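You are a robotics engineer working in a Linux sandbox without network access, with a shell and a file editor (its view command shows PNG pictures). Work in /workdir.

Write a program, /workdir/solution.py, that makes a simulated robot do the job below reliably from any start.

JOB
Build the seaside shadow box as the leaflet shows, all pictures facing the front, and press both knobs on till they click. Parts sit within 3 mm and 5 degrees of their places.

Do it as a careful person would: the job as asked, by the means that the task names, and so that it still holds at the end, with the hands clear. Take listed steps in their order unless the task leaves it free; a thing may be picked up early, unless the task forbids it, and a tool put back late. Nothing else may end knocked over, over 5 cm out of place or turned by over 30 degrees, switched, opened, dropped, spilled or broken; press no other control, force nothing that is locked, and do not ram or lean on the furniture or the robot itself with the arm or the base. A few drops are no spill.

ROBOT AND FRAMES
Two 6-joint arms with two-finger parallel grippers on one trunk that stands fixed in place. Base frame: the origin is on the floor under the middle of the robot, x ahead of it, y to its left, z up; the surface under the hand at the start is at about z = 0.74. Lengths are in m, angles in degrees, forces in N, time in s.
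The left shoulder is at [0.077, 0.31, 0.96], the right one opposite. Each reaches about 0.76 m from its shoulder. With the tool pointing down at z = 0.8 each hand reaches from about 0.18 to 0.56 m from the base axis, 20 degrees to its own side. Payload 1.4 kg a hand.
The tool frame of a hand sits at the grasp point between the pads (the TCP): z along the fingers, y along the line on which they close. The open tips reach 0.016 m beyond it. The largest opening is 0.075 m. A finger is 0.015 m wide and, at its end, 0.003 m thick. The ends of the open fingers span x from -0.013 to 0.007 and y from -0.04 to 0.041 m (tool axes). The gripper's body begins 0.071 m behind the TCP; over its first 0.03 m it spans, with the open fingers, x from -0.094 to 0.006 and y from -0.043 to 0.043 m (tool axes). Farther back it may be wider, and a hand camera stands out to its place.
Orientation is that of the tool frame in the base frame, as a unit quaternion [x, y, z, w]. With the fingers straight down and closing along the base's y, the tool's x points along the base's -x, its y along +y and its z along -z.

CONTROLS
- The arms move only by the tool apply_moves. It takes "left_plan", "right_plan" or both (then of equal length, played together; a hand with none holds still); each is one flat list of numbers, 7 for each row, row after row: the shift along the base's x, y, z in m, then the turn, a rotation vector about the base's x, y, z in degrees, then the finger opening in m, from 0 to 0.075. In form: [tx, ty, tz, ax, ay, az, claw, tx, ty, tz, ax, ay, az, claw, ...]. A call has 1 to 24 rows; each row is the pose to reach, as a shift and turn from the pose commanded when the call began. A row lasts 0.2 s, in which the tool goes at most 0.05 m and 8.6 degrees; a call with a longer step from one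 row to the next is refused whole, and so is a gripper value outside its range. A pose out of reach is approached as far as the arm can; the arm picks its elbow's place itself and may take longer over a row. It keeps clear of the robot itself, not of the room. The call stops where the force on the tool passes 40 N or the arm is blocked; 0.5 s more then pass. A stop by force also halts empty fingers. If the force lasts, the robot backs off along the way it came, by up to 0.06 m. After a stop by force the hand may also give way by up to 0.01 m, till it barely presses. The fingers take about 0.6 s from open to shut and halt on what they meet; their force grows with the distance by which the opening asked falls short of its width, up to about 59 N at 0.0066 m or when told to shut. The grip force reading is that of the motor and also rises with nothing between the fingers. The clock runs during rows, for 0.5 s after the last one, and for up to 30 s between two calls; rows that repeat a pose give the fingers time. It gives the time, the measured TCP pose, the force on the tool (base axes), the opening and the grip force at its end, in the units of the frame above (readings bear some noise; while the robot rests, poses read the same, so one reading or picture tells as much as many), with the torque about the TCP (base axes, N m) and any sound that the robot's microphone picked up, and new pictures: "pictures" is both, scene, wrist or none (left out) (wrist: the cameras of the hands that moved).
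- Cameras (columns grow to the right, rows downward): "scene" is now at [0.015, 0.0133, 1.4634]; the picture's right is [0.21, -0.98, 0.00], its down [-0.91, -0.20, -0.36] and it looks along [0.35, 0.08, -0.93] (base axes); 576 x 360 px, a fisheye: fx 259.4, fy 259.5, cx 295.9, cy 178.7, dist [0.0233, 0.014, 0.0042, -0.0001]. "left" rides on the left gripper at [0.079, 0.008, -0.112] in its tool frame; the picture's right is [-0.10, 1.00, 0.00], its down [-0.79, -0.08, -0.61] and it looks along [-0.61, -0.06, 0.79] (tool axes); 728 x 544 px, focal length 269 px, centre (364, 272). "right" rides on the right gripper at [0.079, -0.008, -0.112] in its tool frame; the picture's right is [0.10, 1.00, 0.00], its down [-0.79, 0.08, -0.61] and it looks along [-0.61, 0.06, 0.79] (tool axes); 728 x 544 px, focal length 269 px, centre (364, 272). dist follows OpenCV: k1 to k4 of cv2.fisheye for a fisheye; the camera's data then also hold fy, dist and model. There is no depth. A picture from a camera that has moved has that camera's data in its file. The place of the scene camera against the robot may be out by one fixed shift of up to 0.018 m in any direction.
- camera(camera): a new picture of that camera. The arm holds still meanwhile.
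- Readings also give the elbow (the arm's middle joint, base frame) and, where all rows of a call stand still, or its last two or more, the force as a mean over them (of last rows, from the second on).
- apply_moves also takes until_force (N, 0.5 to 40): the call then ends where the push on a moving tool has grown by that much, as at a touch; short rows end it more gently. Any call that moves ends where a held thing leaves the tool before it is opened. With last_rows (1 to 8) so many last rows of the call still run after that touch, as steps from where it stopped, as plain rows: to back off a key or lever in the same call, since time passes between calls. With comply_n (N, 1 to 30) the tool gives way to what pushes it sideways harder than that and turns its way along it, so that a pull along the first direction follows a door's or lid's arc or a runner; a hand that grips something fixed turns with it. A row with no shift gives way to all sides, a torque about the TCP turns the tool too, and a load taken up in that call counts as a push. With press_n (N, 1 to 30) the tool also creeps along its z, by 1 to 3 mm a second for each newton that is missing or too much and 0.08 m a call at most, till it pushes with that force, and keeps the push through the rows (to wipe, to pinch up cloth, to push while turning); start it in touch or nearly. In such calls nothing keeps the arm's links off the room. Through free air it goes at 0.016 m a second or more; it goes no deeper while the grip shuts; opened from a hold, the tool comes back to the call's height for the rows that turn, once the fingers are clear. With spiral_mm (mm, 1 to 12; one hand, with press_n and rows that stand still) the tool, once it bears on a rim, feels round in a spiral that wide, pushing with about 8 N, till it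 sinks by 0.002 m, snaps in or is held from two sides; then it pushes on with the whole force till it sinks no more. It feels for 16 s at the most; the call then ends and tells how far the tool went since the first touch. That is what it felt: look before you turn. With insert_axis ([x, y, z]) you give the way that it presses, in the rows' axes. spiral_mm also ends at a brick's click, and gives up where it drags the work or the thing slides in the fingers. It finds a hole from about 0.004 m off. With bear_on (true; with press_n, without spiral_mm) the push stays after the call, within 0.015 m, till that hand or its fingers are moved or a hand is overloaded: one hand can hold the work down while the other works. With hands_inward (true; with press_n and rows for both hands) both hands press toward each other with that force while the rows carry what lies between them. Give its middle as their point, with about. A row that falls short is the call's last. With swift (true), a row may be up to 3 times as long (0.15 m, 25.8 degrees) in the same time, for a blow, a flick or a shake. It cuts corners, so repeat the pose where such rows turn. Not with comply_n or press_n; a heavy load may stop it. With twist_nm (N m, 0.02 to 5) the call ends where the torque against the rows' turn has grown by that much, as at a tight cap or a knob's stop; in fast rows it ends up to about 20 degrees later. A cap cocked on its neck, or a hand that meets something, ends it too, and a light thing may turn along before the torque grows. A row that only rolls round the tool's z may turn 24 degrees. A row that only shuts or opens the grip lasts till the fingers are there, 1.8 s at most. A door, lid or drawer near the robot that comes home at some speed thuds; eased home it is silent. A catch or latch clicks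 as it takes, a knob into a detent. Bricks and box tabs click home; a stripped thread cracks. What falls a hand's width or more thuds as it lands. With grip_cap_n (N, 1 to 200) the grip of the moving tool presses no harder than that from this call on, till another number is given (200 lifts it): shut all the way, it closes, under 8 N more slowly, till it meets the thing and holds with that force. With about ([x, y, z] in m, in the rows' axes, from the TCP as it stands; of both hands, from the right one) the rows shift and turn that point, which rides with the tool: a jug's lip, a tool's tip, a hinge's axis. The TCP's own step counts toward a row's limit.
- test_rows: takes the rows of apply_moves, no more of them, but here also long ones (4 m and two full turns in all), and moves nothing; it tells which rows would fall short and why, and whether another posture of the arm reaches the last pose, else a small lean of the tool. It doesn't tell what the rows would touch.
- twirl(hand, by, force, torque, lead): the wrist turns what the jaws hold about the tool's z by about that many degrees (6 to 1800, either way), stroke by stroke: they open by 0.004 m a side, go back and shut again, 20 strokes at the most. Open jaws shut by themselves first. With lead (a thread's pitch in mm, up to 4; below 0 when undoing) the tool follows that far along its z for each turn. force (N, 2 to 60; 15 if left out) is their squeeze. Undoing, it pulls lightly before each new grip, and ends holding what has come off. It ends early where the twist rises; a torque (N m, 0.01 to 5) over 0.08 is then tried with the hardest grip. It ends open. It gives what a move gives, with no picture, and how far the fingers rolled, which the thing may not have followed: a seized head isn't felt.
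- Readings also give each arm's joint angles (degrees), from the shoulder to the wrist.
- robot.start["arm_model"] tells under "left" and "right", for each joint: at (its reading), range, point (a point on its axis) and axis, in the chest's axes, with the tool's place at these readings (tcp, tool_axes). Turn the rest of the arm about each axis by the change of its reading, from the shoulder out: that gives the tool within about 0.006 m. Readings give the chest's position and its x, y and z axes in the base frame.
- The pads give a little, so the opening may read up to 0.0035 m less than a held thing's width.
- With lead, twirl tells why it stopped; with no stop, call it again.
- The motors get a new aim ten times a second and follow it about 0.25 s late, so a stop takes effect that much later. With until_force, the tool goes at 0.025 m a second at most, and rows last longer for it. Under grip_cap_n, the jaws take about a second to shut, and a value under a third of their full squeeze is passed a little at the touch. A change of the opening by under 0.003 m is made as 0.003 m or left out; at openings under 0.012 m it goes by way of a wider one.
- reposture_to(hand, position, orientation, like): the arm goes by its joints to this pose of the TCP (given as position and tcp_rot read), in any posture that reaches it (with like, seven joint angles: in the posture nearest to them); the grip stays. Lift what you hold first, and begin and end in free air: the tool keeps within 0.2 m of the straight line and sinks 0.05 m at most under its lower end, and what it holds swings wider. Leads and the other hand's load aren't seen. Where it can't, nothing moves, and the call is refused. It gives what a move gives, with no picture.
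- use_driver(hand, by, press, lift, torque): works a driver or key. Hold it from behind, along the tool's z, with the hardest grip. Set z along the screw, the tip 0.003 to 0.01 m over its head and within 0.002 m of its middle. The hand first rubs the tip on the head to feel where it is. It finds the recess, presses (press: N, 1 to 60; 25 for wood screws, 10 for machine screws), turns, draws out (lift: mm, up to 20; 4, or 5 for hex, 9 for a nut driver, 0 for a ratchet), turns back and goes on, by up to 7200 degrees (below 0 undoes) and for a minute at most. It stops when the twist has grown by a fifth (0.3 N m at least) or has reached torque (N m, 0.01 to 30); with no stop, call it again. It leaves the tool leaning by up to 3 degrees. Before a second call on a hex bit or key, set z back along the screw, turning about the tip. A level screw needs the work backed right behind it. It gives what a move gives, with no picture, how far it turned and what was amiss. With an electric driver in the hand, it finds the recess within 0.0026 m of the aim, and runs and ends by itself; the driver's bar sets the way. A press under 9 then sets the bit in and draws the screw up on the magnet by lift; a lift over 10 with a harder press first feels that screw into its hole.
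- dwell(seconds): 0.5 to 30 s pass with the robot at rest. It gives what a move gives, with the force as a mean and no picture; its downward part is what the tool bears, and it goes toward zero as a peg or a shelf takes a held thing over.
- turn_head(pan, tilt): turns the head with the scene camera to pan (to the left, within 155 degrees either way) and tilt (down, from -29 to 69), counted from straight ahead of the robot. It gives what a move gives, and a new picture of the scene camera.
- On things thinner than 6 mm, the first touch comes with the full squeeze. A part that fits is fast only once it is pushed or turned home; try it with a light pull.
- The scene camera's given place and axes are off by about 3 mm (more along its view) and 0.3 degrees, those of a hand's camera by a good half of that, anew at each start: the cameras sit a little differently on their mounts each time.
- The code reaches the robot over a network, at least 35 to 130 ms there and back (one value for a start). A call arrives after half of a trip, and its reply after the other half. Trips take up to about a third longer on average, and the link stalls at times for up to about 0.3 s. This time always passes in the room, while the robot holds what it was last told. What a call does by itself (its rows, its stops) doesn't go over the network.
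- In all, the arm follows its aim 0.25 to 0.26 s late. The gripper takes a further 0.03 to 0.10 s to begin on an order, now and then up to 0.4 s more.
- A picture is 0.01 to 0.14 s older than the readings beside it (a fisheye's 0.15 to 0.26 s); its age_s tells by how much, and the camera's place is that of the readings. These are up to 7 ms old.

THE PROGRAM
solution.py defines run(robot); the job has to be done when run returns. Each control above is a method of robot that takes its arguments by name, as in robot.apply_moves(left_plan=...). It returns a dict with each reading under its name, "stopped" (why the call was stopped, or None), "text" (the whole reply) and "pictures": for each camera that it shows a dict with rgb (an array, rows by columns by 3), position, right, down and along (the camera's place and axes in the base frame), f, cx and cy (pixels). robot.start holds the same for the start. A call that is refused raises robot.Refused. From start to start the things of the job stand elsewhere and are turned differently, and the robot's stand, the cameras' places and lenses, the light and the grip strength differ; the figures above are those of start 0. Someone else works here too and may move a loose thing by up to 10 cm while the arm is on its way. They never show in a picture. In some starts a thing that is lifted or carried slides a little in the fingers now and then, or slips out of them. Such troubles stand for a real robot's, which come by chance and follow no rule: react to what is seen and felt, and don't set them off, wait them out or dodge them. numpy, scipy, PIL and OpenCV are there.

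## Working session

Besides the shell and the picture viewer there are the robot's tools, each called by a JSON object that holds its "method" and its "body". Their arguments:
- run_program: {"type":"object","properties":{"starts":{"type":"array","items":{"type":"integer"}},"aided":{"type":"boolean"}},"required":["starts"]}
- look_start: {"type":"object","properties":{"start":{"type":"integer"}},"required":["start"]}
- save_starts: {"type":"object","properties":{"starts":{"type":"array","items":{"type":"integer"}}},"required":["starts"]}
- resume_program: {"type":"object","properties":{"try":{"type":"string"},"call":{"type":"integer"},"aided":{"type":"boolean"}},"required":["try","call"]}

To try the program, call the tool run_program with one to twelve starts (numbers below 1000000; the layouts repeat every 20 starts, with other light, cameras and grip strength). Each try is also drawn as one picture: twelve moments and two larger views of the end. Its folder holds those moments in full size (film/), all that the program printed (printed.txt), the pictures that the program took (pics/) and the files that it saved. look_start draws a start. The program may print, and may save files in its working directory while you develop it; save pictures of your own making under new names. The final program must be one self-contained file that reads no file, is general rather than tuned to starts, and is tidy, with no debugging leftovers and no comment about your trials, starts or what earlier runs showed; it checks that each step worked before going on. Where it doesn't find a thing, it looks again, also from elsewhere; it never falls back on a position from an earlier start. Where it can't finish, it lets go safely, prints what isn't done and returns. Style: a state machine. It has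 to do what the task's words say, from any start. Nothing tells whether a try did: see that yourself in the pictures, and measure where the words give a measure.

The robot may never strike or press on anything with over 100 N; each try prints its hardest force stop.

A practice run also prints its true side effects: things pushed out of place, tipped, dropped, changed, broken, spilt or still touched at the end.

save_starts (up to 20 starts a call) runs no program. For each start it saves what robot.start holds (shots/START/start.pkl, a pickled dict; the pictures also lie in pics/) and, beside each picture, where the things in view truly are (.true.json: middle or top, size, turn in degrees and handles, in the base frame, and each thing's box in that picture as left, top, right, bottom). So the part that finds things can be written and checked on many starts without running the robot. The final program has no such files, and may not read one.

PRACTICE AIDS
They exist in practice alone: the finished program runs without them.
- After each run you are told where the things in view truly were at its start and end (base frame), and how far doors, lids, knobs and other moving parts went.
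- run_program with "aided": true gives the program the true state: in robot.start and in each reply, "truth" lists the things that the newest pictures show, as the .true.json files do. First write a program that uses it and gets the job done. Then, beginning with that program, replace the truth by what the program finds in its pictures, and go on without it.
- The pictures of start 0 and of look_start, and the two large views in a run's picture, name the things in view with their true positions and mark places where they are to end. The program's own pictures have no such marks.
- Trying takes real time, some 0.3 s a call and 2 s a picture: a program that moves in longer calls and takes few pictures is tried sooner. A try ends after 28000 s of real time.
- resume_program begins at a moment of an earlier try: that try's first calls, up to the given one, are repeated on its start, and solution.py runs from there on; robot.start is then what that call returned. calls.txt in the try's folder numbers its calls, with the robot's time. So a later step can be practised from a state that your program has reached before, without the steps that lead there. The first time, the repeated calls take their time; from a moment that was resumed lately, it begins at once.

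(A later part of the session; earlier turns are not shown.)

View /workdir/v/a.png

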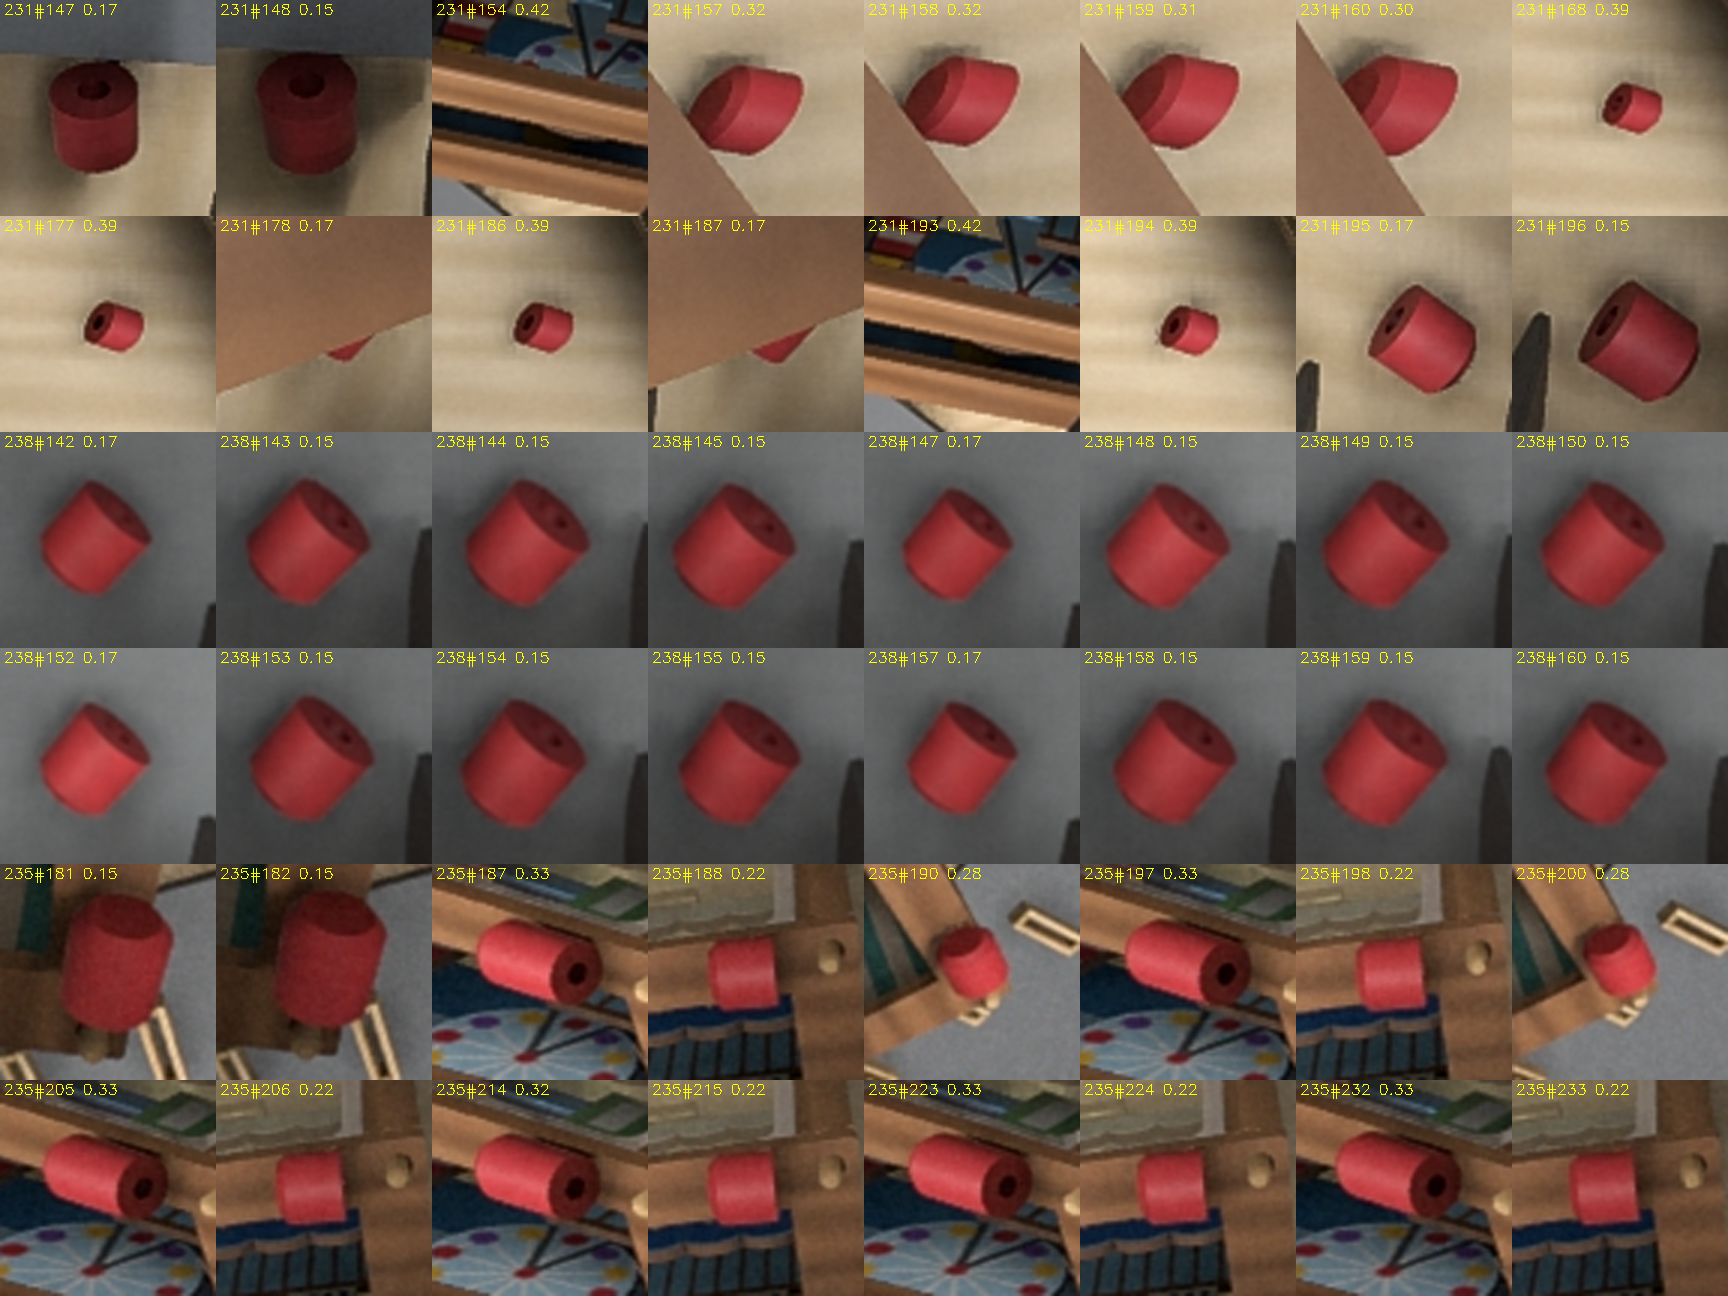

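```bash
cd /workdir; sed -n 76,170p src/20_render.py; sed -n 1,204p src/30_track.py
```

```text
        return self


def disc(x, y, radius, count=16):
    angles = np.arange(count) * 2 * np.pi / count
    return np.c_[x + radius * np.cos(angles), y + radius * np.sin(angles)]


class Lens:
    """A pinhole camera's focal length, centre and picture size, in pixels."""

    def __init__(self, f, cx, cy, width, height):
        self.f, self.cx, self.cy, self.width, self.height = f, cx, cy, width, height

    def project(self, points):
        points = np.atleast_2d(points)
        return points[:, :2] / np.maximum(points[:, 2:], 1e-3) * self.f + (self.cx, self.cy)

    def rays(self, pixels):
        pixels = np.atleast_2d(pixels)
        return np.c_[(pixels - (self.cx, self.cy)) / self.f, np.ones(len(pixels))]

    def scaled(self, factor):
        return Lens(self.f * factor, (self.cx + 0.5) * factor - 0.5, (self.cy + 0.5) * factor - 0.5,
                    int(self.width * factor), int(self.height * factor))

    def cropped(self, x0, y0, x1, y1):
        return Lens(self.f, self.cx - x0, self.cy - y0, x1 - x0, y1 - y0)


def clip_near(corners, near=0.012):
    kept = []
    for a, b in zip(corners, np.roll(corners, -1, 0)):
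        if a[2] >= near:
            kept.append(a)
        if (a[2] >= near) != (b[2] >= near):
            kept.append(a + (b - a) * (near - a[2]) / (b[2] - a[2]))
    return np.array(kept)


def render(items, camera, lens, fine=2, ground=None):
    """Draws (mesh, pose) items from a camera pose, fine times oversampled.

    Gives the colour picture, and for each of its pixels the nearest item within it
    (-1 for the table) and that item's inverse depth.
    """
    big = lens.scaled(fine)
    nearness = np.zeros((big.height, big.width), np.float32)
    index = np.zeros(nearness.shape, np.int32)
    xs = ((np.arange(big.width) - big.cx) / big.f).astype(np.float32)
    ys = ((np.arange(big.height) - big.cy) / big.f).astype(np.float32)
    palette, owners = [np.array([ground or TABLE_COLOUR], float)], [-1]
    to_camera = inverse(camera)
    for number, (mesh, T) in enumerate(items):
        normals, colours, shades = mesh.packed().table
        upward = np.clip(normals @ T[2, :3], 0, 1)
        palette.append(colours * np.where(np.isnan(shades), 0.66 + 0.34 * upward, shades)[:, None])
        local = to_camera @ T
        points = apply(local, mesh.corners)
        normals = normals @ local[:3, :3].T
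        firsts = mesh.starts[:-1]
        offsets = (normals * points[firsts]).sum(1)
        pixels = big.project(points)
        low, high = np.minimum.reduceat(pixels, firsts), np.maximum.reduceat(pixels, firsts)
        closest = np.minimum.reduceat(points[:, 2], firsts)
        inside = (high >= 0).all(1) & (low < (big.width, big.height)).all(1)
        ahead = np.maximum.reduceat(points[:, 2], firsts) > 0.012
        for k in np.flatnonzero((offsets < -1e-6) & ahead & (inside | (closest < 0.012))):
            span = slice(mesh.starts[k], mesh.starts[k + 1])
            outline = pixels[span] if closest[k] >= 0.012 else big.project(clip_near(points[span]))
            x0, y0 = np.maximum(np.ceil(outline.min(0)), 0).astype(int)
            x1, y1 = np.minimum(np.floor(outline.max(0)) + 1, (big.width, big.height)).astype(int)
            if x1 <= x0 or y1 <= y0:
                continue
            following = np.concatenate([outline[1:], outline[:1]])
            rise = following[:, 1] - outline[:, 1]
            along = (np.arange(y0, y1)[:, None] - outline[:, 1]) / np.where(rise == 0, 1e-12, rise)
            crossing = outline[:, 0] + along * (following[:, 0] - outline[:, 0])
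            met = (along >= 0) & (along <= 1)
            left = np.where(met, crossing, 1e9).min(1).astype(np.float32)[:, None]
            right = np.where(met, crossing, -1e9).max(1).astype(np.float32)[:, None]
            columns = np.arange(x0, x1, dtype=np.float32)
            a, b, c = (normals[k] / offsets[k]).astype(np.float32)
            here = (a * xs[x0:x1] + c) + (b * ys[y0:y1])[:, None]
            window = nearness[y0:y1, x0:x1]
            wins = (columns >= left) & (columns <= right) & (here > window)
            np.copyto(window, here, where=wins)
            np.copyto(index[y0:y1, x0:x1], len(owners) + k, where=wins)
        owners += [number] * len(offsets)
    size = (lens.width, lens.height)
    colour = cv2.resize(np.take(np.vstack(palette).astype(np.uint8), index, 0), size, interpolation=cv2.INTER_AREA)
    middle = slice(fine // 2, None, fine)
    return colour, np.take(np.array(owners, np.int16), index[middle, middle]), nearness[middle, middle]


# ---------------------------------------------------------------------------
# Comparing a rendered view with a real picture
# ---------------------------------------------------------------------------
BEHIND = 0.85  # what has less than this share of a thing's nearness lies well behind it
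CHANNELS = np.array([[0.33, 0.45, 0.22], [1.5, -1.5, 0.0], [-0.6, -0.6, 1.2]], np.float32)


def features(rgb, blur=0.7):
    """Log brightness and two log colour ratios: steps in them hardly depend on the light."""
    return cv2.transform(np.log(cv2.GaussianBlur(rgb.astype(np.float32), (0, 0), blur) + 14), CHANNELS)


def gradients(image):
    return (cv2.Sobel(image, cv2.CV_32F, 1, 0, scale=0.125), cv2.Sobel(image, cv2.CV_32F, 0, 1, scale=0.125))


def sample(image, x, y):
    return cv2.remap(image, x.astype(np.float32), y.astype(np.float32), cv2.INTER_LINEAR,
                     borderMode=cv2.BORDER_REPLICATE)


class Picture:
    """A pinhole picture, with its features at full, half and quarter size."""

    def __init__(self, rgb, lens):
        self.rgb, self.lens, self.levels = rgb, lens, {}

    def level(self, shrink):
        if shrink not in self.levels:
            lens = self.lens.scaled(1 / shrink)
            whole = self.rgb[:lens.height * shrink, :lens.width * shrink]
            small = cv2.resize(whole, (lens.width, lens.height), interpolation=cv2.INTER_AREA)
            self.levels[shrink] = lens, features(small)
        return self.levels[shrink]


def camera_pose(shot):
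    axes = np.array([shot["right"], shot["down"], shot["along"]]).T
    return pose(shot["position"], Rotation.from_matrix(axes).as_matrix())


def hand_picture(shot):
    height, width = shot["rgb"].shape[:2]
    return Picture(shot["rgb"], Lens(shot["f"], shot["cx"] - 0.5, shot["cy"] - 0.5, width, height))


def overhead_picture(shot):
    """The fisheye's picture as a pinhole camera in its place would take it, looking straight down; and that pose."""
    lens = Lens(320, 340, 400, 680, 380)
    overhead = pose(shot["position"], np.array([[0, -1, 0], [-1, 0, 0], [0, 0, -1.0]]))
    pixels = np.mgrid[:lens.height, :lens.width][::-1].reshape(2, -1).T
    rays = lens.rays(pixels) @ (inverse(camera_pose(shot)) @ overhead)[:3, :3].T
    radius = np.hypot(rays[:, 0], rays[:, 1]) + 1e-9
    angle = np.arctan2(radius, rays[:, 2])
    scale = angle * np.polyval([*shot["dist"][::-1], 1], angle ** 2) / radius
    x, y = (shot[centre] - 0.5 + shot[focal] * rays[:, k] * scale
            for k, (centre, focal) in enumerate((("cx", "f"), ("cy", "fy"))))
    maps = (values.reshape(lens.height, lens.width).astype(np.float32) for values in (x, y))
    return Picture(cv2.remap(shot["rgb"], *maps, cv2.INTER_CUBIC, borderMode=cv2.BORDER_REPLICATE), lens), overhead


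def window_round(items, camera, lens, margin):
    """The part of the picture in which the items lie, or None."""
    points = np.vstack([apply(inverse(camera) @ T, mesh.packed().corners) for mesh, T in items])
    if points[:, 2].max() < 0.02:
        return None
    pixels = lens.project(points)
    x0, y0 = np.maximum(pixels.min(0) - margin, 0).astype(int)
    x1, y1 = np.minimum(pixels.max(0) + margin, (lens.width, lens.height)).astype(int)
    return (x0, y0, x1, y1) if min(x1 - x0, y1 - y0) > 8 else None


class Edges:
    """Points on the edges of a rendered view, and how well the picture matches them when shifted.

    targets are the items whose edges count, others only stand in front or behind, and
    no point is used that a screen (a part of the robot) may hide.
    """
    STEP = 0.5

    def __init__(self, picture, camera, targets, others=(), screens=(), shrink=1, reach=4, most=500):
        lens, real = picture.level(shrink)
        self.count = 0
        window = window_round(targets, camera, lens, 8)
        if window is None:
            return
        crop = lens.cropped(*window)
        colour, owner, nearness = render([*targets, *others, *screens], camera, crop, 2 if shrink < 4 else 3)
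        drawn = features(colour)
        gx, gy = gradients(drawn)
        xx, xy, yy = (np.einsum("ijk,ijk->ij", a, b) for a, b in ((gx, gx), (gx, gy), (gy, gy)))
        strength = np.sqrt(xx + yy)
        usable = strength > 0.045
        screening = cv2.dilate(nearness * (owner >= len(targets) + len(others)), disc_kernel(max(2, 4 // shrink)))
        usable &= screening < BEHIND * cv2.dilate(nearness * (owner < len(targets)), np.ones((3, 3)))
        usable[:4] = usable[-4:] = usable[:, :4] = usable[:, -4:] = False
        v, u = np.nonzero(usable)
        if not len(u):
            return
        angle = 0.5 * np.arctan2(2 * xy[v, u], xx[v, u] - yy[v, u])
        normal = np.c_[np.cos(angle), np.sin(angle)]
        across = np.rint(normal).astype(int)
        ridge = ((strength[v, u] >= strength[v + across[:, 1], u + across[:, 0]])
                 & (strength[v, u] > strength[v - across[:, 1], u - across[:, 0]]))
        u, v, normal = u[ridge], v[ridge], normal[ridge]
        around = np.array([(0, 0), (1, 0), (-1, 0), (0, 1), (0, -1), (1, 1), (1, -1), (-1, 1), (-1, -1)])
        us, vs = u[:, None] + around[:, 0], v[:, None] + around[:, 1]
        pick = np.arange(len(u)), nearness[vs, us].argmax(1)
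        item, near = owner[vs, us][pick], nearness[vs, us][pick]
        chosen = []
        for number in range(len(targets)):
            own = np.flatnonzero(item == number)
            chosen.append(own[np.random.default_rng(0).permutation(len(own))[:most]])
        chosen = np.concatenate(chosen)
        self.count = len(chosen)
        if not self.count:
            return
        self.item, self.normal = item[chosen], normal[chosen]
        local = np.c_[u, v][chosen].astype(float)
        self.pixel = local + window[:2]
        self.point = crop.rays(local) / near[chosen, None]
        self.focal = lens.f
        self.shifts = np.arange(-reach, reach + 0.01, self.STEP)
        self._match(drawn, local, real, reach)

    def _slopes(self, image, pixels, half):
        """The change of the features across each edge, smoothed along it."""
        steps = np.arange(-half - self.STEP, half + self.STEP + 0.01, self.STEP)
        nx, ny = self.normal[:, :1], self.normal[:, 1:]
        values = sum(sample(image, pixels[:, :1] + nx * steps - ny * side, pixels[:, 1:] + ny * steps + nx * side)
                     for side in (-1.2, 0, 1.2)) / 3
        return (values[:, 2:] - values[:, :-2]) / (2 * self.STEP)

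    def _match(self, drawn, local, real, reach, half=3.0):
        """Scores each shift. Where the colours agree the brightness may step the wrong way, as it does in shadows."""
        taper = np.exp(-0.5 * (np.arange(-half, half + 0.01, self.STEP) / 2.0) ** 2).astype(np.float32)
        wanted, seen = self._slopes(drawn, local, half), self._slopes(real, self.pixel, half + reach)
        windows = np.lib.stride_tricks.sliding_window_view(seen, len(taper), 1)
        products = np.einsum("nsct,ntc->cns", windows, wanted * taper[:, None])
        light, colour = products[0], products[1] + products[2]
        product = colour + np.maximum(light, np.minimum(-0.7 * light, 2 * colour))
        energy = np.lib.stride_tricks.sliding_window_view((seen ** 2).sum(2), len(taper), 1) @ taper
        self.contrast = np.sqrt((wanted ** 2).sum(2) @ taper)
        floor = (0.22 * self.contrast[:, None]) ** 2 + 0.035 ** 2
        self.score = product / (self.contrast[:, None] * np.sqrt(energy + floor))

    def peaks(self, expected, spread):
        """For each point, the best match near the expected shift: its shift and its score."""
        rows = np.arange(self.count)
        inner = self.score[:, 1:-1]
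        summit = (inner >= self.score[:, :-2]) & (inner > self.score[:, 2:])
        merit = np.where(summit, inner - 0.15 * ((self.shifts[1:-1] - expected[:, None]) / spread) ** 2, -1e9)
        best = merit.argmax(1) + 1
        before, at, after = (self.score[rows, best + k] for k in (-1, 0, 1))
        fraction = np.clip(0.5 * (after - before) / np.maximum(2 * at - before - after, 1e-6), -1, 1)
        return self.shifts[best] + fraction * self.STEP, np.where(summit.any(1), at, 0)

    def solve(self, maps, blurs, prior, start, trusted):
        """The step that best lays the edges on the picture, given a prior (information, mean 0).

        For each target, maps holds its step in the camera's frame for a unit of each unknown,
        blurs the spread of that step which no picture removes, and trusted whether to use it.
        start is the step that the rendering already contains. Gives the whole step, the
        information that the picture adds, and each point's agreement from 0 to 1.
        """
        slopes = pixel_slopes(self.point, self.normal, self.focal)
        members = [np.flatnonzero(self.item == number) for number in range(len(maps))]
        step, expected = np.zeros(len(start)), np.zeros(self.count)
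        spread = max(self.shifts[-1] * 0.6, 1.0)
        for _ in range(9):
            found, score = self.peaks(expected, spread)
            agreement = np.clip((score - 0.3) / 0.4, 0, 1) / (1 + ((found - expected) / (0.8 * spread)) ** 2) ** 2
            weighted = slopes * (0.8 * agreement * np.minimum(self.contrast / 0.3, 1))[:, None]
            information, pull = np.zeros(prior.shape), -prior @ start
            for own, moves, blur, used in zip(members, maps, blurs, trusted):
                if used and len(own):
                    sharp = weighted[own].T @ slopes[own]
                    softened = moves.T @ np.linalg.inv(np.eye(6) + sharp @ blur)
                    information += softened @ sharp @ moves
                    pull += softened @ (weighted[own].T @ found[own])
            step = np.linalg.solve(information + prior, pull)
            expected = (slopes * (maps @ step)[self.item]).sum(1)
            spread = max(spread * 0.7, 0.9)
        return start + step, information, np.clip((score - 0.3) / 0.3, 0, 1) * (np.abs(found - expected) < 1.2)


def pixel_slopes(points, directions, focal):
    """How far points move along directions in the picture, in pixels, for a step in the camera's frame."""
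    x, y, z = np.atleast_2d(points).T
    nx, ny = np.asarray(directions, float).T
    by_shift = focal * np.c_[nx / z, ny / z, -(nx * x + ny * y) / z ** 2]
    return np.c_[by_shift, np.cross(points, by_shift)]


def disc_kernel(radius):
    return cv2.getStructuringElement(cv2.MORPH_ELLIPSE, (2 * radius + 1, 2 * radius + 1))


def direction_field(image):
    """Gradients scaled to about unit length wherever there is an edge."""
    field = np.dstack(gradients(image))
    return field / np.sqrt((field ** 2).sum(2, keepdims=True) + 0.06 ** 2)
```

```bash
cd /workdir; awk '$1>=565 && $1<=665' runs/046_start235/log.txt | grep -v -E "settle|down|relax|reach|push" | cut -c1-165 | head -70
```

```text
 565  954 DROP front knob share 0.29 (0.440 -0.346 0.818)
 565  954 TROUBLE injected drop
 565  954 STATE recover front knob 
 566  954   jaws 28.1 (0.2 0.1 -0.0)(-0.1 0.1 -0.2) F(1.3 1.0 0.7) T(0.04 0.00 0.03)
 567  955   jaws 0.0 (0.4 0.0 -0.1)(-0.0 -0.0 -0.1) F(-2.2 0.3 -0.2) T(0.04 -0.06 -0.03)
 568  955   jaws 12.0 (-0.7 0.6 -0.3)(-0.2 0.2 -0.1) F(-2.6 0.2 -0.3) T(0.00 -0.04 -0.03)
 568  955 STATE survey front knob 
 571  959 FELL front knob {'name': 'corner knob', 'centre': [0.416, -0.378, 0.765], 'size': [0.018, 0.018, 0.017], 'yaw': -14.0, 'tilt': 0, 'foot_top_z': [0.756, 0.7
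 571  960   seek front knob True (0.417 -0.388 0.747) -0 err(1 -10 -10) y14.0 t0/0
 571  960   seek back knob False (0.373 -0.419 0.747) -1 err(-43 -41 -9) y13.1 t0/0
 572  961   seek back knob False (0.373 -0.419 0.747) -1 err(-43 -41 -9) y13.1 t0/0
 573  962   seek back knob False (0.373 -0.419 0.747) -1 err(-43 -41 -9) y13.1 t0/0
 574  963   seek back knob False (0.373 -0.419 0.747) -1 err(-43 -41 -9) y13.1 t0/0
 576  966   seek back knob False (0.373 -0.419 0.747) -1 err(-43 -41 -9) y13.1 t0/0
 578  969   seek back knob False (0.373 -0.419 0.747) -1 err(-43 -41 -9) y13.1 t0/0
 582  974   seek back knob True (0.496 -0.071 0.740) -0 err(-6 -5 1) y89.0 t0/0
 582  975 STATE pick front knob x0 lean-30 yaw165
 584  978   look#158R panel board  500:0.85:0.85 d3.8 (0.2 0.2 -0.6)(-0.2 -0.1 0.1) err(-2 -6 -0) y0.3 t0/0 
 584  978   seek front knob False (0.417 -0.388 0.747) -0 err(1 -10 -10) y14.0 t0/0
 584  978     spot front knob 137:0.36 d2.7 (0.0 0.0 0.0)(0.0 0.0 0.0) err(1 -10 -10) y14.0 t0/0 => (-469.9 25.9 -102.3)(0.1 0.1 -98.2)
 584  978 TROUBLE the front knob is not in sight
 584  978 STATE recover front knob 
 585  979   jaws 28.1 (0.1 0.1 0.1)(0.0 -0.0 -0.0) F(1.0 1.0 0.6) T(0.00 0.01 0.01)
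 586  979   jaws 42.0 (0.3 -0.1 0.1)(-0.0 0.0 0.0) F(-0.0 0.0 1.2) T(0.05 0.04 0.00)
 587  980   glide (0.4 -0.2 0.5)(-0.1 0.2 0.1) w42.0 F(0.1 0.1 -1.7) T(0.04 -0.02 0.00)
 587  980 STATE survey front knob 
 589  984   seek back knob False (0.496 -0.070 0.740) -0 err(80 308 -16) y14.0 t0/0
 590  985   seek back knob False (0.496 -0.070 0.740) -0 err(80 308 -16) y14.0 t0/0
 591  986   seek back knob False (0.496 -0.070 0.740) -0 err(80 308 -16) y14.0 t0/0
 592  988   seek back knob False (0.496 -0.070 0.740) -0 err(80 308 -16) y14.0 t0/0
 594  991   seek back knob False (0.496 -0.070 0.740) -0 err(80 308 -16) y14.0 t0/0
 596  994   seek back knob False (0.496 -0.070 0.740) -0 err(80 308 -16) y14.0 t0/0
 600  999   seek back knob True (0.496 -0.070 0.740) -0 err(-6 -4 1) y89.0 t0/0
 600 1000 STATE pick front knob x0 lean-30 yaw165
 602 1003   look#166R panel board  500:0.85:0.85 d3.8 (0.2 -0.1 -0.5)(-0.1 -0.1 -0.2) err(-3 -6 -0) y0.5 t0/0 
 602 1003   seek front knob True (0.426 -0.385 0.747) -0 err(10 -7 -9) y14.0 t0/0
 602 1003     spot front knob 131:0.47 d2.5 (8.7 2.8 0.0)(-0.0 0.0 -0.0) err(10 -7 -9) y14.0 t0/0 => (-468.3 17.5 -102.3)(0.1 0.1 -98.3)
 604 1004   glide (-0.7 -1.1 -0.3)(0.1 -0.0 -0.1) w42.0 F(0.2 0.9 0.5) T(0.00 0.03 0.04)
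 605 1005   look#167R panel board  500:0.88:0.88 d1.4 (-1.1 0.4 -0.2)(-0.1 -0.0 -0.0) err(-3 -5 -0) y0.5 t0/0 
 605 1005   seek front knob False (0.426 -0.385 0.747) -0 err(10 -7 -9) y14.0 t0/0
 605 1005     spot front knob 149:0.29 d0.8 (0.0 0.0 0.0)(0.0 0.0 0.0) err(10 -7 -9) y14.0 t0/0 => (-468.4 17.6 -102.3)(0.1 0.1 -98.3)
 605 1005 TROUBLE the front knob is not in sight
 605 1005 STATE recover front knob 
 606 1006   jaws 28.1 (-0.2 -0.1 -0.0)(-0.0 0.0 0.0) F(0.8 1.0 0.4) T(0.01 -0.03 0.03)
 607 1006   jaws 42.0 (0.2 0.1 0.0)(-0.1 0.0 -0.1) F(-0.3 -0.3 1.1) T(0.03 0.04 0.01)
 608 1007   glide (-0.7 0.3 0.4)(0.1 0.3 0.2) w42.0 F(0.1 -0.8 -1.0) T(0.01 -0.03 0.00)
 608 1007 STATE survey front knob 
 610 1011   seek front knob True (0.417 -0.388 0.747) -0 err(1 -10 -10) y14.0 t0/0
 610 1011   seek back knob False (0.497 -0.069 0.740) -0 err(81 309 -16) y14.0 t0/0
 611 1012   seek back knob False (0.497 -0.069 0.740) -0 err(81 309 -16) y14.0 t0/0
 612 1014   seek back knob False (0.497 -0.069 0.740) -0 err(81 309 -16) y14.0 t0/0
 613 1015   seek back knob False (0.497 -0.069 0.740) -0 err(81 309 -16) y14.0 t0/0
 615 1018   seek back knob False (0.497 -0.069 0.740) -0 err(81 309 -16) y14.0 t0/0
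 617 1021   seek back knob False (0.497 -0.069 0.740) -0 err(81 309 -16) y14.0 t0/0
 621 1027   seek back knob True (0.496 -0.070 0.740) -0 err(-6 -4 1) y89.0 t0/0
 621 1028 STATE pick front knob x0 lean-15 yaw180
 623 1031   look#175R panel board  500:0.90:0.92 d3.4 (-0.0 -0.1 -0.1)(-0.2 -0.2 -0.5) err(-3 -5 -0) y0.7 t0/0 
 623 1031   seek front knob True (0.420 -0.383 0.747) -0 err(4 -5 -9) y14.0 t0/0
 623 1031     spot front knob 141:0.57 d2.8 (3.6 5.0 0.2)(-0.0 0.0 -0.0) err(4 -5 -9) y14.0 t0/0 => (-465.6 22.9 -102.3)(0.1 0.1 -98.3)
 625 1032   glide (-1.0 -1.0 -0.5)(0.0 0.0 -0.3) w42.0 F(-0.2 -0.6 0.9) T(-0.03 -0.01 -0.01)
 626 1033   look#176R panel board  500:0.89:0.91 d1.2 (-0.9 -0.4 -0.3)(-0.1 0.0 -0.0) err(-3 -5 -0) y0.7 t0/0 
 626 1033   seek front knob False (0.422 -0.382 0.747) -0 err(6 -4 -9) y14.0 t0/0
 626 1033     spot front knob 156:0.42 d0.8 (2.0 0.5 0.1)(-0.0 0.0 0.0) err(6 -4 -9) y14.0 t0/0 => (-465.5 20.9 -102.3)(0.1 0.1 -98.3)
 628 1034   jaws 16.7 (-0.9 -0.4 1.3)(0.1 -0.2 -0.0) F(-0.9 0.0 0.8) T(0.01 0.00 0.03)
 629 1036   glide (0.1 -0.4 2.4)(0.0 -0.0 0.0) w16.7 F(-0.1 -0.3 -1.1) T(0.01 -0.06 0.02)
 629 1036 STATE carry front knob 
 632 1043   look#177R box  500:0.92:0.93 d4.1 (-0.7 -1.4 0.4)(-0.5 0.1 0.1) err(-1 -2 -0) y0.3 t0/0 
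 633 1045   look#178R box  500:0.91:0.92 d0.3 (0.0 -0.0 0.0)(-0.0 -0.0 0.0) err(-1 -2 -0) y0.3 t0/0 
 633 1045     spot front knob 95:0.87 d5.8 (-0.1 0.1 2.7)(0.2 0.4 -0.6) err(1 4 -9) y13.3 t1/1 => (-0.8 2.6 26.6)(-0.1 1.3 -1.0)
 633 1045 STATE insert front knob in hand (1.0 0.1 -3.8)(-0.1 1.0 0.7) eyes 1
```

```bash
cd /workdir; grep -n -E "^(TABLE_Z|FLOOR_TOP|BOARD_TOP|RAILS|PINS|POST_TOP|LID_|SOCKET|HOLDER|SIDE_HOLDERS|SKY_HOLDER|RED|WALNUT|BEECH|TABLE_COLOUR|SLATE)" src/*.py | cut -c1-170; grep -n "FINGER_PROFILE =" -A6 src/40_parts.py; sed -n 1,109p src/10_geometry.py | grep -E "^def |\"\"\"" ; cat src/50_belief.py | sed -n 1,137p | grep -E "^class |def |\"\"\""; cat dev/fs.py; grep -n "upright" src/*.py | cut -c1-150
```

```text
src/40_parts.py:4:TABLE_Z = 0.74
src/40_parts.py:5:BOARD_TOP, FLOOR_TOP, POST_TOP, PIN_TOP, LID_THICKNESS, SOCKET_DEPTH = 7.0, 12.0, 103.0, 118.5, 5.8, 8.6
src/40_parts.py:6:PINS = (np.array([-80.5, -54.5]), np.array([80.5, 54.5]))
src/40_parts.py:8:TABLE_COLOUR, SAND, SEA, BEECH = (200, 172, 130), (200, 182, 124), (72, 142, 190), (205, 172, 122)
src/40_parts.py:9:WALNUT, WALNUT_TOP, PLYWOOD, SLATE = (128, 82, 54), (158, 110, 80), (165, 118, 88), (104, 108, 112)
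src/40_parts.py:171:SIDE_HOLDERS, SKY_HOLDER, PANE_HOLDER, RAILS = ((66, 85), (-66, 85)), (-30, 115), (-30, 60), (-108, 48)
src/40_parts.py:172:HOLDER_DEPTH = 12.0
228:FINGER_PROFILE = np.array([(15.7, -3.8, 2.8), (9.2, -12, 3.9), (-0.8, -21.6, 5.5), (-12.8, -31.5, 7.9),
229-                           (-25.8, -44.5, 13.3), (-34, -55, 16.6), (-41, -67, 19.5), (-46.5, -80, 21.7),
230-                           (-50.5, -94, 23.4), (-61, -94, 26)])
231-MIRROR = pose(matrix=np.diag([1.0, -1.0, 1.0]))
232-DOWN = pose(matrix=np.diag([-1.0, 1.0, -1.0]))
233-
234-
def rotation(vector):
    """Rotation matrix of a rotation vector in radians."""
def rotation_vector(matrix):
    """Rotation vector, in radians, of a rotation matrix."""
def pose(position=(0, 0, 0), matrix=None):
def shift(x=0.0, y=0.0, z=0.0):
def turn(axis, degrees):
def pointing(a, b):
    """A pose at the point a whose z points at b."""
def inverse(T):
def apply(T, points):
def nudge(step):
    """The pose of a small step: three shifts, then a rotation vector in radians."""
def step_of(T):
def cross_matrix(v):
def adjoint(T):
    """Carries a small step from the frame T into the frame that T is given in."""
def heading(T):
def tilt(T):
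def wrap(degrees, period=360):
def arc_between(A, B):
    """The rotation vector, in radians, that turns the pose A into B."""
def blend(A, B, share):
    """The pose that share of the way from A to B."""
def gap(A, B):
    """Distance (m) and angle (degrees) between two poses."""
def within(A, B, distance, degrees):
def distinct(poses, most):
    """The first few of some poses, leaving out those that are much like an earlier one."""
def sigmas(mm, degrees):
    """Standard deviations of a step, from shifts in mm and turns in degrees (one for all, or one per axis)."""
def flat(mm, degrees):
    """Standard deviations for a thing that stands on a level surface."""
class Thing:
    """Anything with a pose against a parent (None for the base frame)."""
    def __init__(self, name, mesh, parent, local):
    def pose(self):
    def item(self):
    def advance(self, step):
    def rides_on(self, other):
class Joints(Thing):
    """The tool's pose as the motors read it, corrected by an offset for each joint."""
    def __init__(self, chain, shoulder):
    def advance(self, step):
    def read(self, reading):
class Belief:
    """The things, and the joint covariance of a small step of each against its parent."""
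    def __init__(self):
    def add(self, thing, sigma):
    def loosen(self, thing, sigma, about=np.eye(4)):
        """The thing may have moved by so much, about a frame given in its own."""
    def fade(self, thing, share, sigma):
        """Keeps only a share of what is known of the thing's step."""
    def put(self, thing, parent, local, sigma):
    def slopes(self, thing):
        """The thing's step, in its own frame, for a unit of each unknown."""
    def slopes_from(self, viewer, thing):
        """The thing's step against a viewer, in the viewer's frame."""
    def attach(self, thing, parent):
        """From now on the thing rides on another parent."""
    def riding(self, things, carrier):
        """For a while, some loose things ride on a carrier."""
    def gain(self, rows, noise):
    def tell(self, rows, surprise, noise):
        """Takes in a measurement: rows times the unknowns are surprise, give or take noise."""
    def steer(self, thing, local, about, axes, sigma):
        """The thing is now at a new pose against its parent, as far as some axes of a frame in it go."""
    def advance(self, step):
    def state(self):
    def restore(self, state):
"""usage: fs.py BATCH [start:part,..] : replays the hunts of a batch offline"""
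exec(open('/workdir/dev/lk.py').read().split("if __name__")[0])
exec(_d[_d.index('TNAME'):_d.index('def vs_truth')])
import re, time, multiprocessing as mp
def cases(batch):
    out=[]
    for d in sorted(glob.glob('runs/%s_start*'%batch)):
        cur=None;seen=set()
        for l in open(d+'/log.txt'):
            m=re.search(r' FELL (.*?) (\{.*|None)$',l)
            if m:
                cur=None
                if m[2]!='None' and m[1] not in seen: cur=[d.split('/')[1],m[1],[],eval(m[2])];out.append(cur);seen.add(m[1])
            m=re.search(r'look#(\d+)',l)
            if m: last=int(m[1])
            if '    rummage' in l and cur: cur[2].append(last)
    return [c for c in out if c[3]['centre'][2]>0.7]
def one(c):
    run,name,looks,t=c;job,S=open_run(run);h=None;t0=time.time()
    p=next(x for x in job.kit.parts if x.name==name);lines=[]
    for n in looks:
        v,main=get_view(job,S,n)
        for f,a in main: getattr(job,f)(v,*a)
        if h is None: h=Hunt(job.kit,p)
        r=h.take(v)
        if r is not None: break
    T=h.best[1] if hasattr(h,'best') else h.leads[0][0]
    b=next(x for x in S['looks'][n]['truth'] if x['name']=='shadow box frame') if any(x['name']=='shadow box frame' for x in S['looks'][n]['truth']) else None
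    off=(job.kit.box.pose()[:3,3]-b['centre'])*(1,1,0) if b else 0
    e=apply(T,p.middle)-t['centre']-off
    line='%s %-16s views %d/%d %s merit %.1f shown %d err %s tilt %.0f/%d yaw %.0f %.0fs'%(run[-3:],name,len(h.views),len(looks),r is not None,*(h.best[::2] if hasattr(h,'best') else (0,0)),f3(e,1000,0),tilt(T),t['tilt'],wrap(heading(T)-t['yaw']),time.time()-t0)
    px=v.picture.lens.project(apply(inverse(v.camera.pose()),t['centre']))[0].astype(int)
    o=overlay(v.picture,v.camera.pose(),[(p.mesh,T)],1)
    im=np.pad(o,((200,200),(200,200),(0,0)))[px[1]+200-85:px[1]+200+85,px[0]+200-95:px[0]+200+95].copy()
    cv2.putText(im,'%s %s#%s'%(run[-3:],name[:7],n),(2,12),0,0.42,(255,255,0),1)
    print(line,flush=True)
    return (run,name,n,T),im,r is not None and np.linalg.norm(e)<0.006
if __name__=='__main__':
    cs=cases(sys.argv[1]);cv2.setNumThreads(1)
    if len(sys.argv)>2: cs=[c for c in cs if any(x in '%s:%s'%(c[0][-3:],c[1]) for x in sys.argv[2].split(','))]
    with mp.Pool(os.cpu_count()) as P: R=P.map(one,cs,1)
    print(sum(r[2] for r in R),len(R));pickle.dump([r[0] for r in R if r[2]],open('/tmp/found.pkl','wb'))
    tiles=[r[1] for r in R];tiles+=[np.zeros_like(tiles[0])]*(-len(tiles)%8)
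    Image.fromarray(np.vstack([np.hstack(tiles[i:i+8]) for i in range(0,len(tiles),8)])).save('v/a.png')
src/65_kit.py:60:    crowns are the grips, right at its top, for setting it upright once it stands in the box.
src/65_kit.py:73:        self.upright, self.board, self.holder, self.crowns = depth > 0, None, None, []
src/65_kit.py:182:        things, upright = self.with_riders(thing), turn("z", -90)
src/65_kit.py:196:            guesses = [shift(middle[0], middle[1] + y, z) @ turn("z", yaw) @ upright for yaw in yaws for y in spots]
src/72_fitting.py:38:        beside = self.astray() > 3.5 * MM or (self.part.upright and abs(errors[:, 1].mean()) > 2 * MM)
src/72_fitting.py:79:        """Stands a seated plate upright in the play of its socket, by turning it about its foot."""
src/72_fitting.py:83:    def cage(self, upright):
src/72_fitting.py:84:        """Lets a standing plate come to rest between barely open fingers. upright is the tool's pose on the base."""
src/72_fitting.py:86:        self.arm.settle(self.base.pose() @ upright, PINCH, sigmas((3, 0.5, 3), 1.5), 3)
src/75_crew.py:102:        if part.parent is None and part.upright:
src/75_crew.py:113:        if part is self.held() and part.upright:
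src/75_crew.py:155:        """Fits a cutout that may stand upright in its socket, lean on a wall of it, or be wedged in it.
src/75_crew.py:179:            found = match.seen or (base.upright and (match.share > 0.25 or not match.missing))
src/80_job.py:58:            if all(thing in kit.parts and thing.upright for thing in kit.unknown):
src/80_job.py:88:        if self.todo[0].upright and self.todo[0].parent is None:
src/80_job.py:276:        if not (part.upright and self.post_watcher(fitting)):
src/80_job.py:279:            if self.check(fitting, self.eyes)[0].missing and not part.upright:
src/80_job.py:303:            laid_down = fitting.base is not self.kit.box and not part.upright
src/80_job.py:355:        """Lets go of the part and draws back. A cutout is first stood upright, with the strain taken off it."""
src/80_job.py:366:        opening, upright = self.plan.opening(part, arm.pose(), lift), inverse(fitting.base.pose()) @ fitting.aim(height)
src/80_job.py:370:                fitting.cage(upright)
src/80_job.py:396:            if not part.upright:
src/80_job.py:425:        """Chooses a hand and a grip with which to stand a leaning cutout upright again."""
src/80_job.py:453:        self.kit.unknown += [part for part in self.kit.loose() if part.upright]
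```

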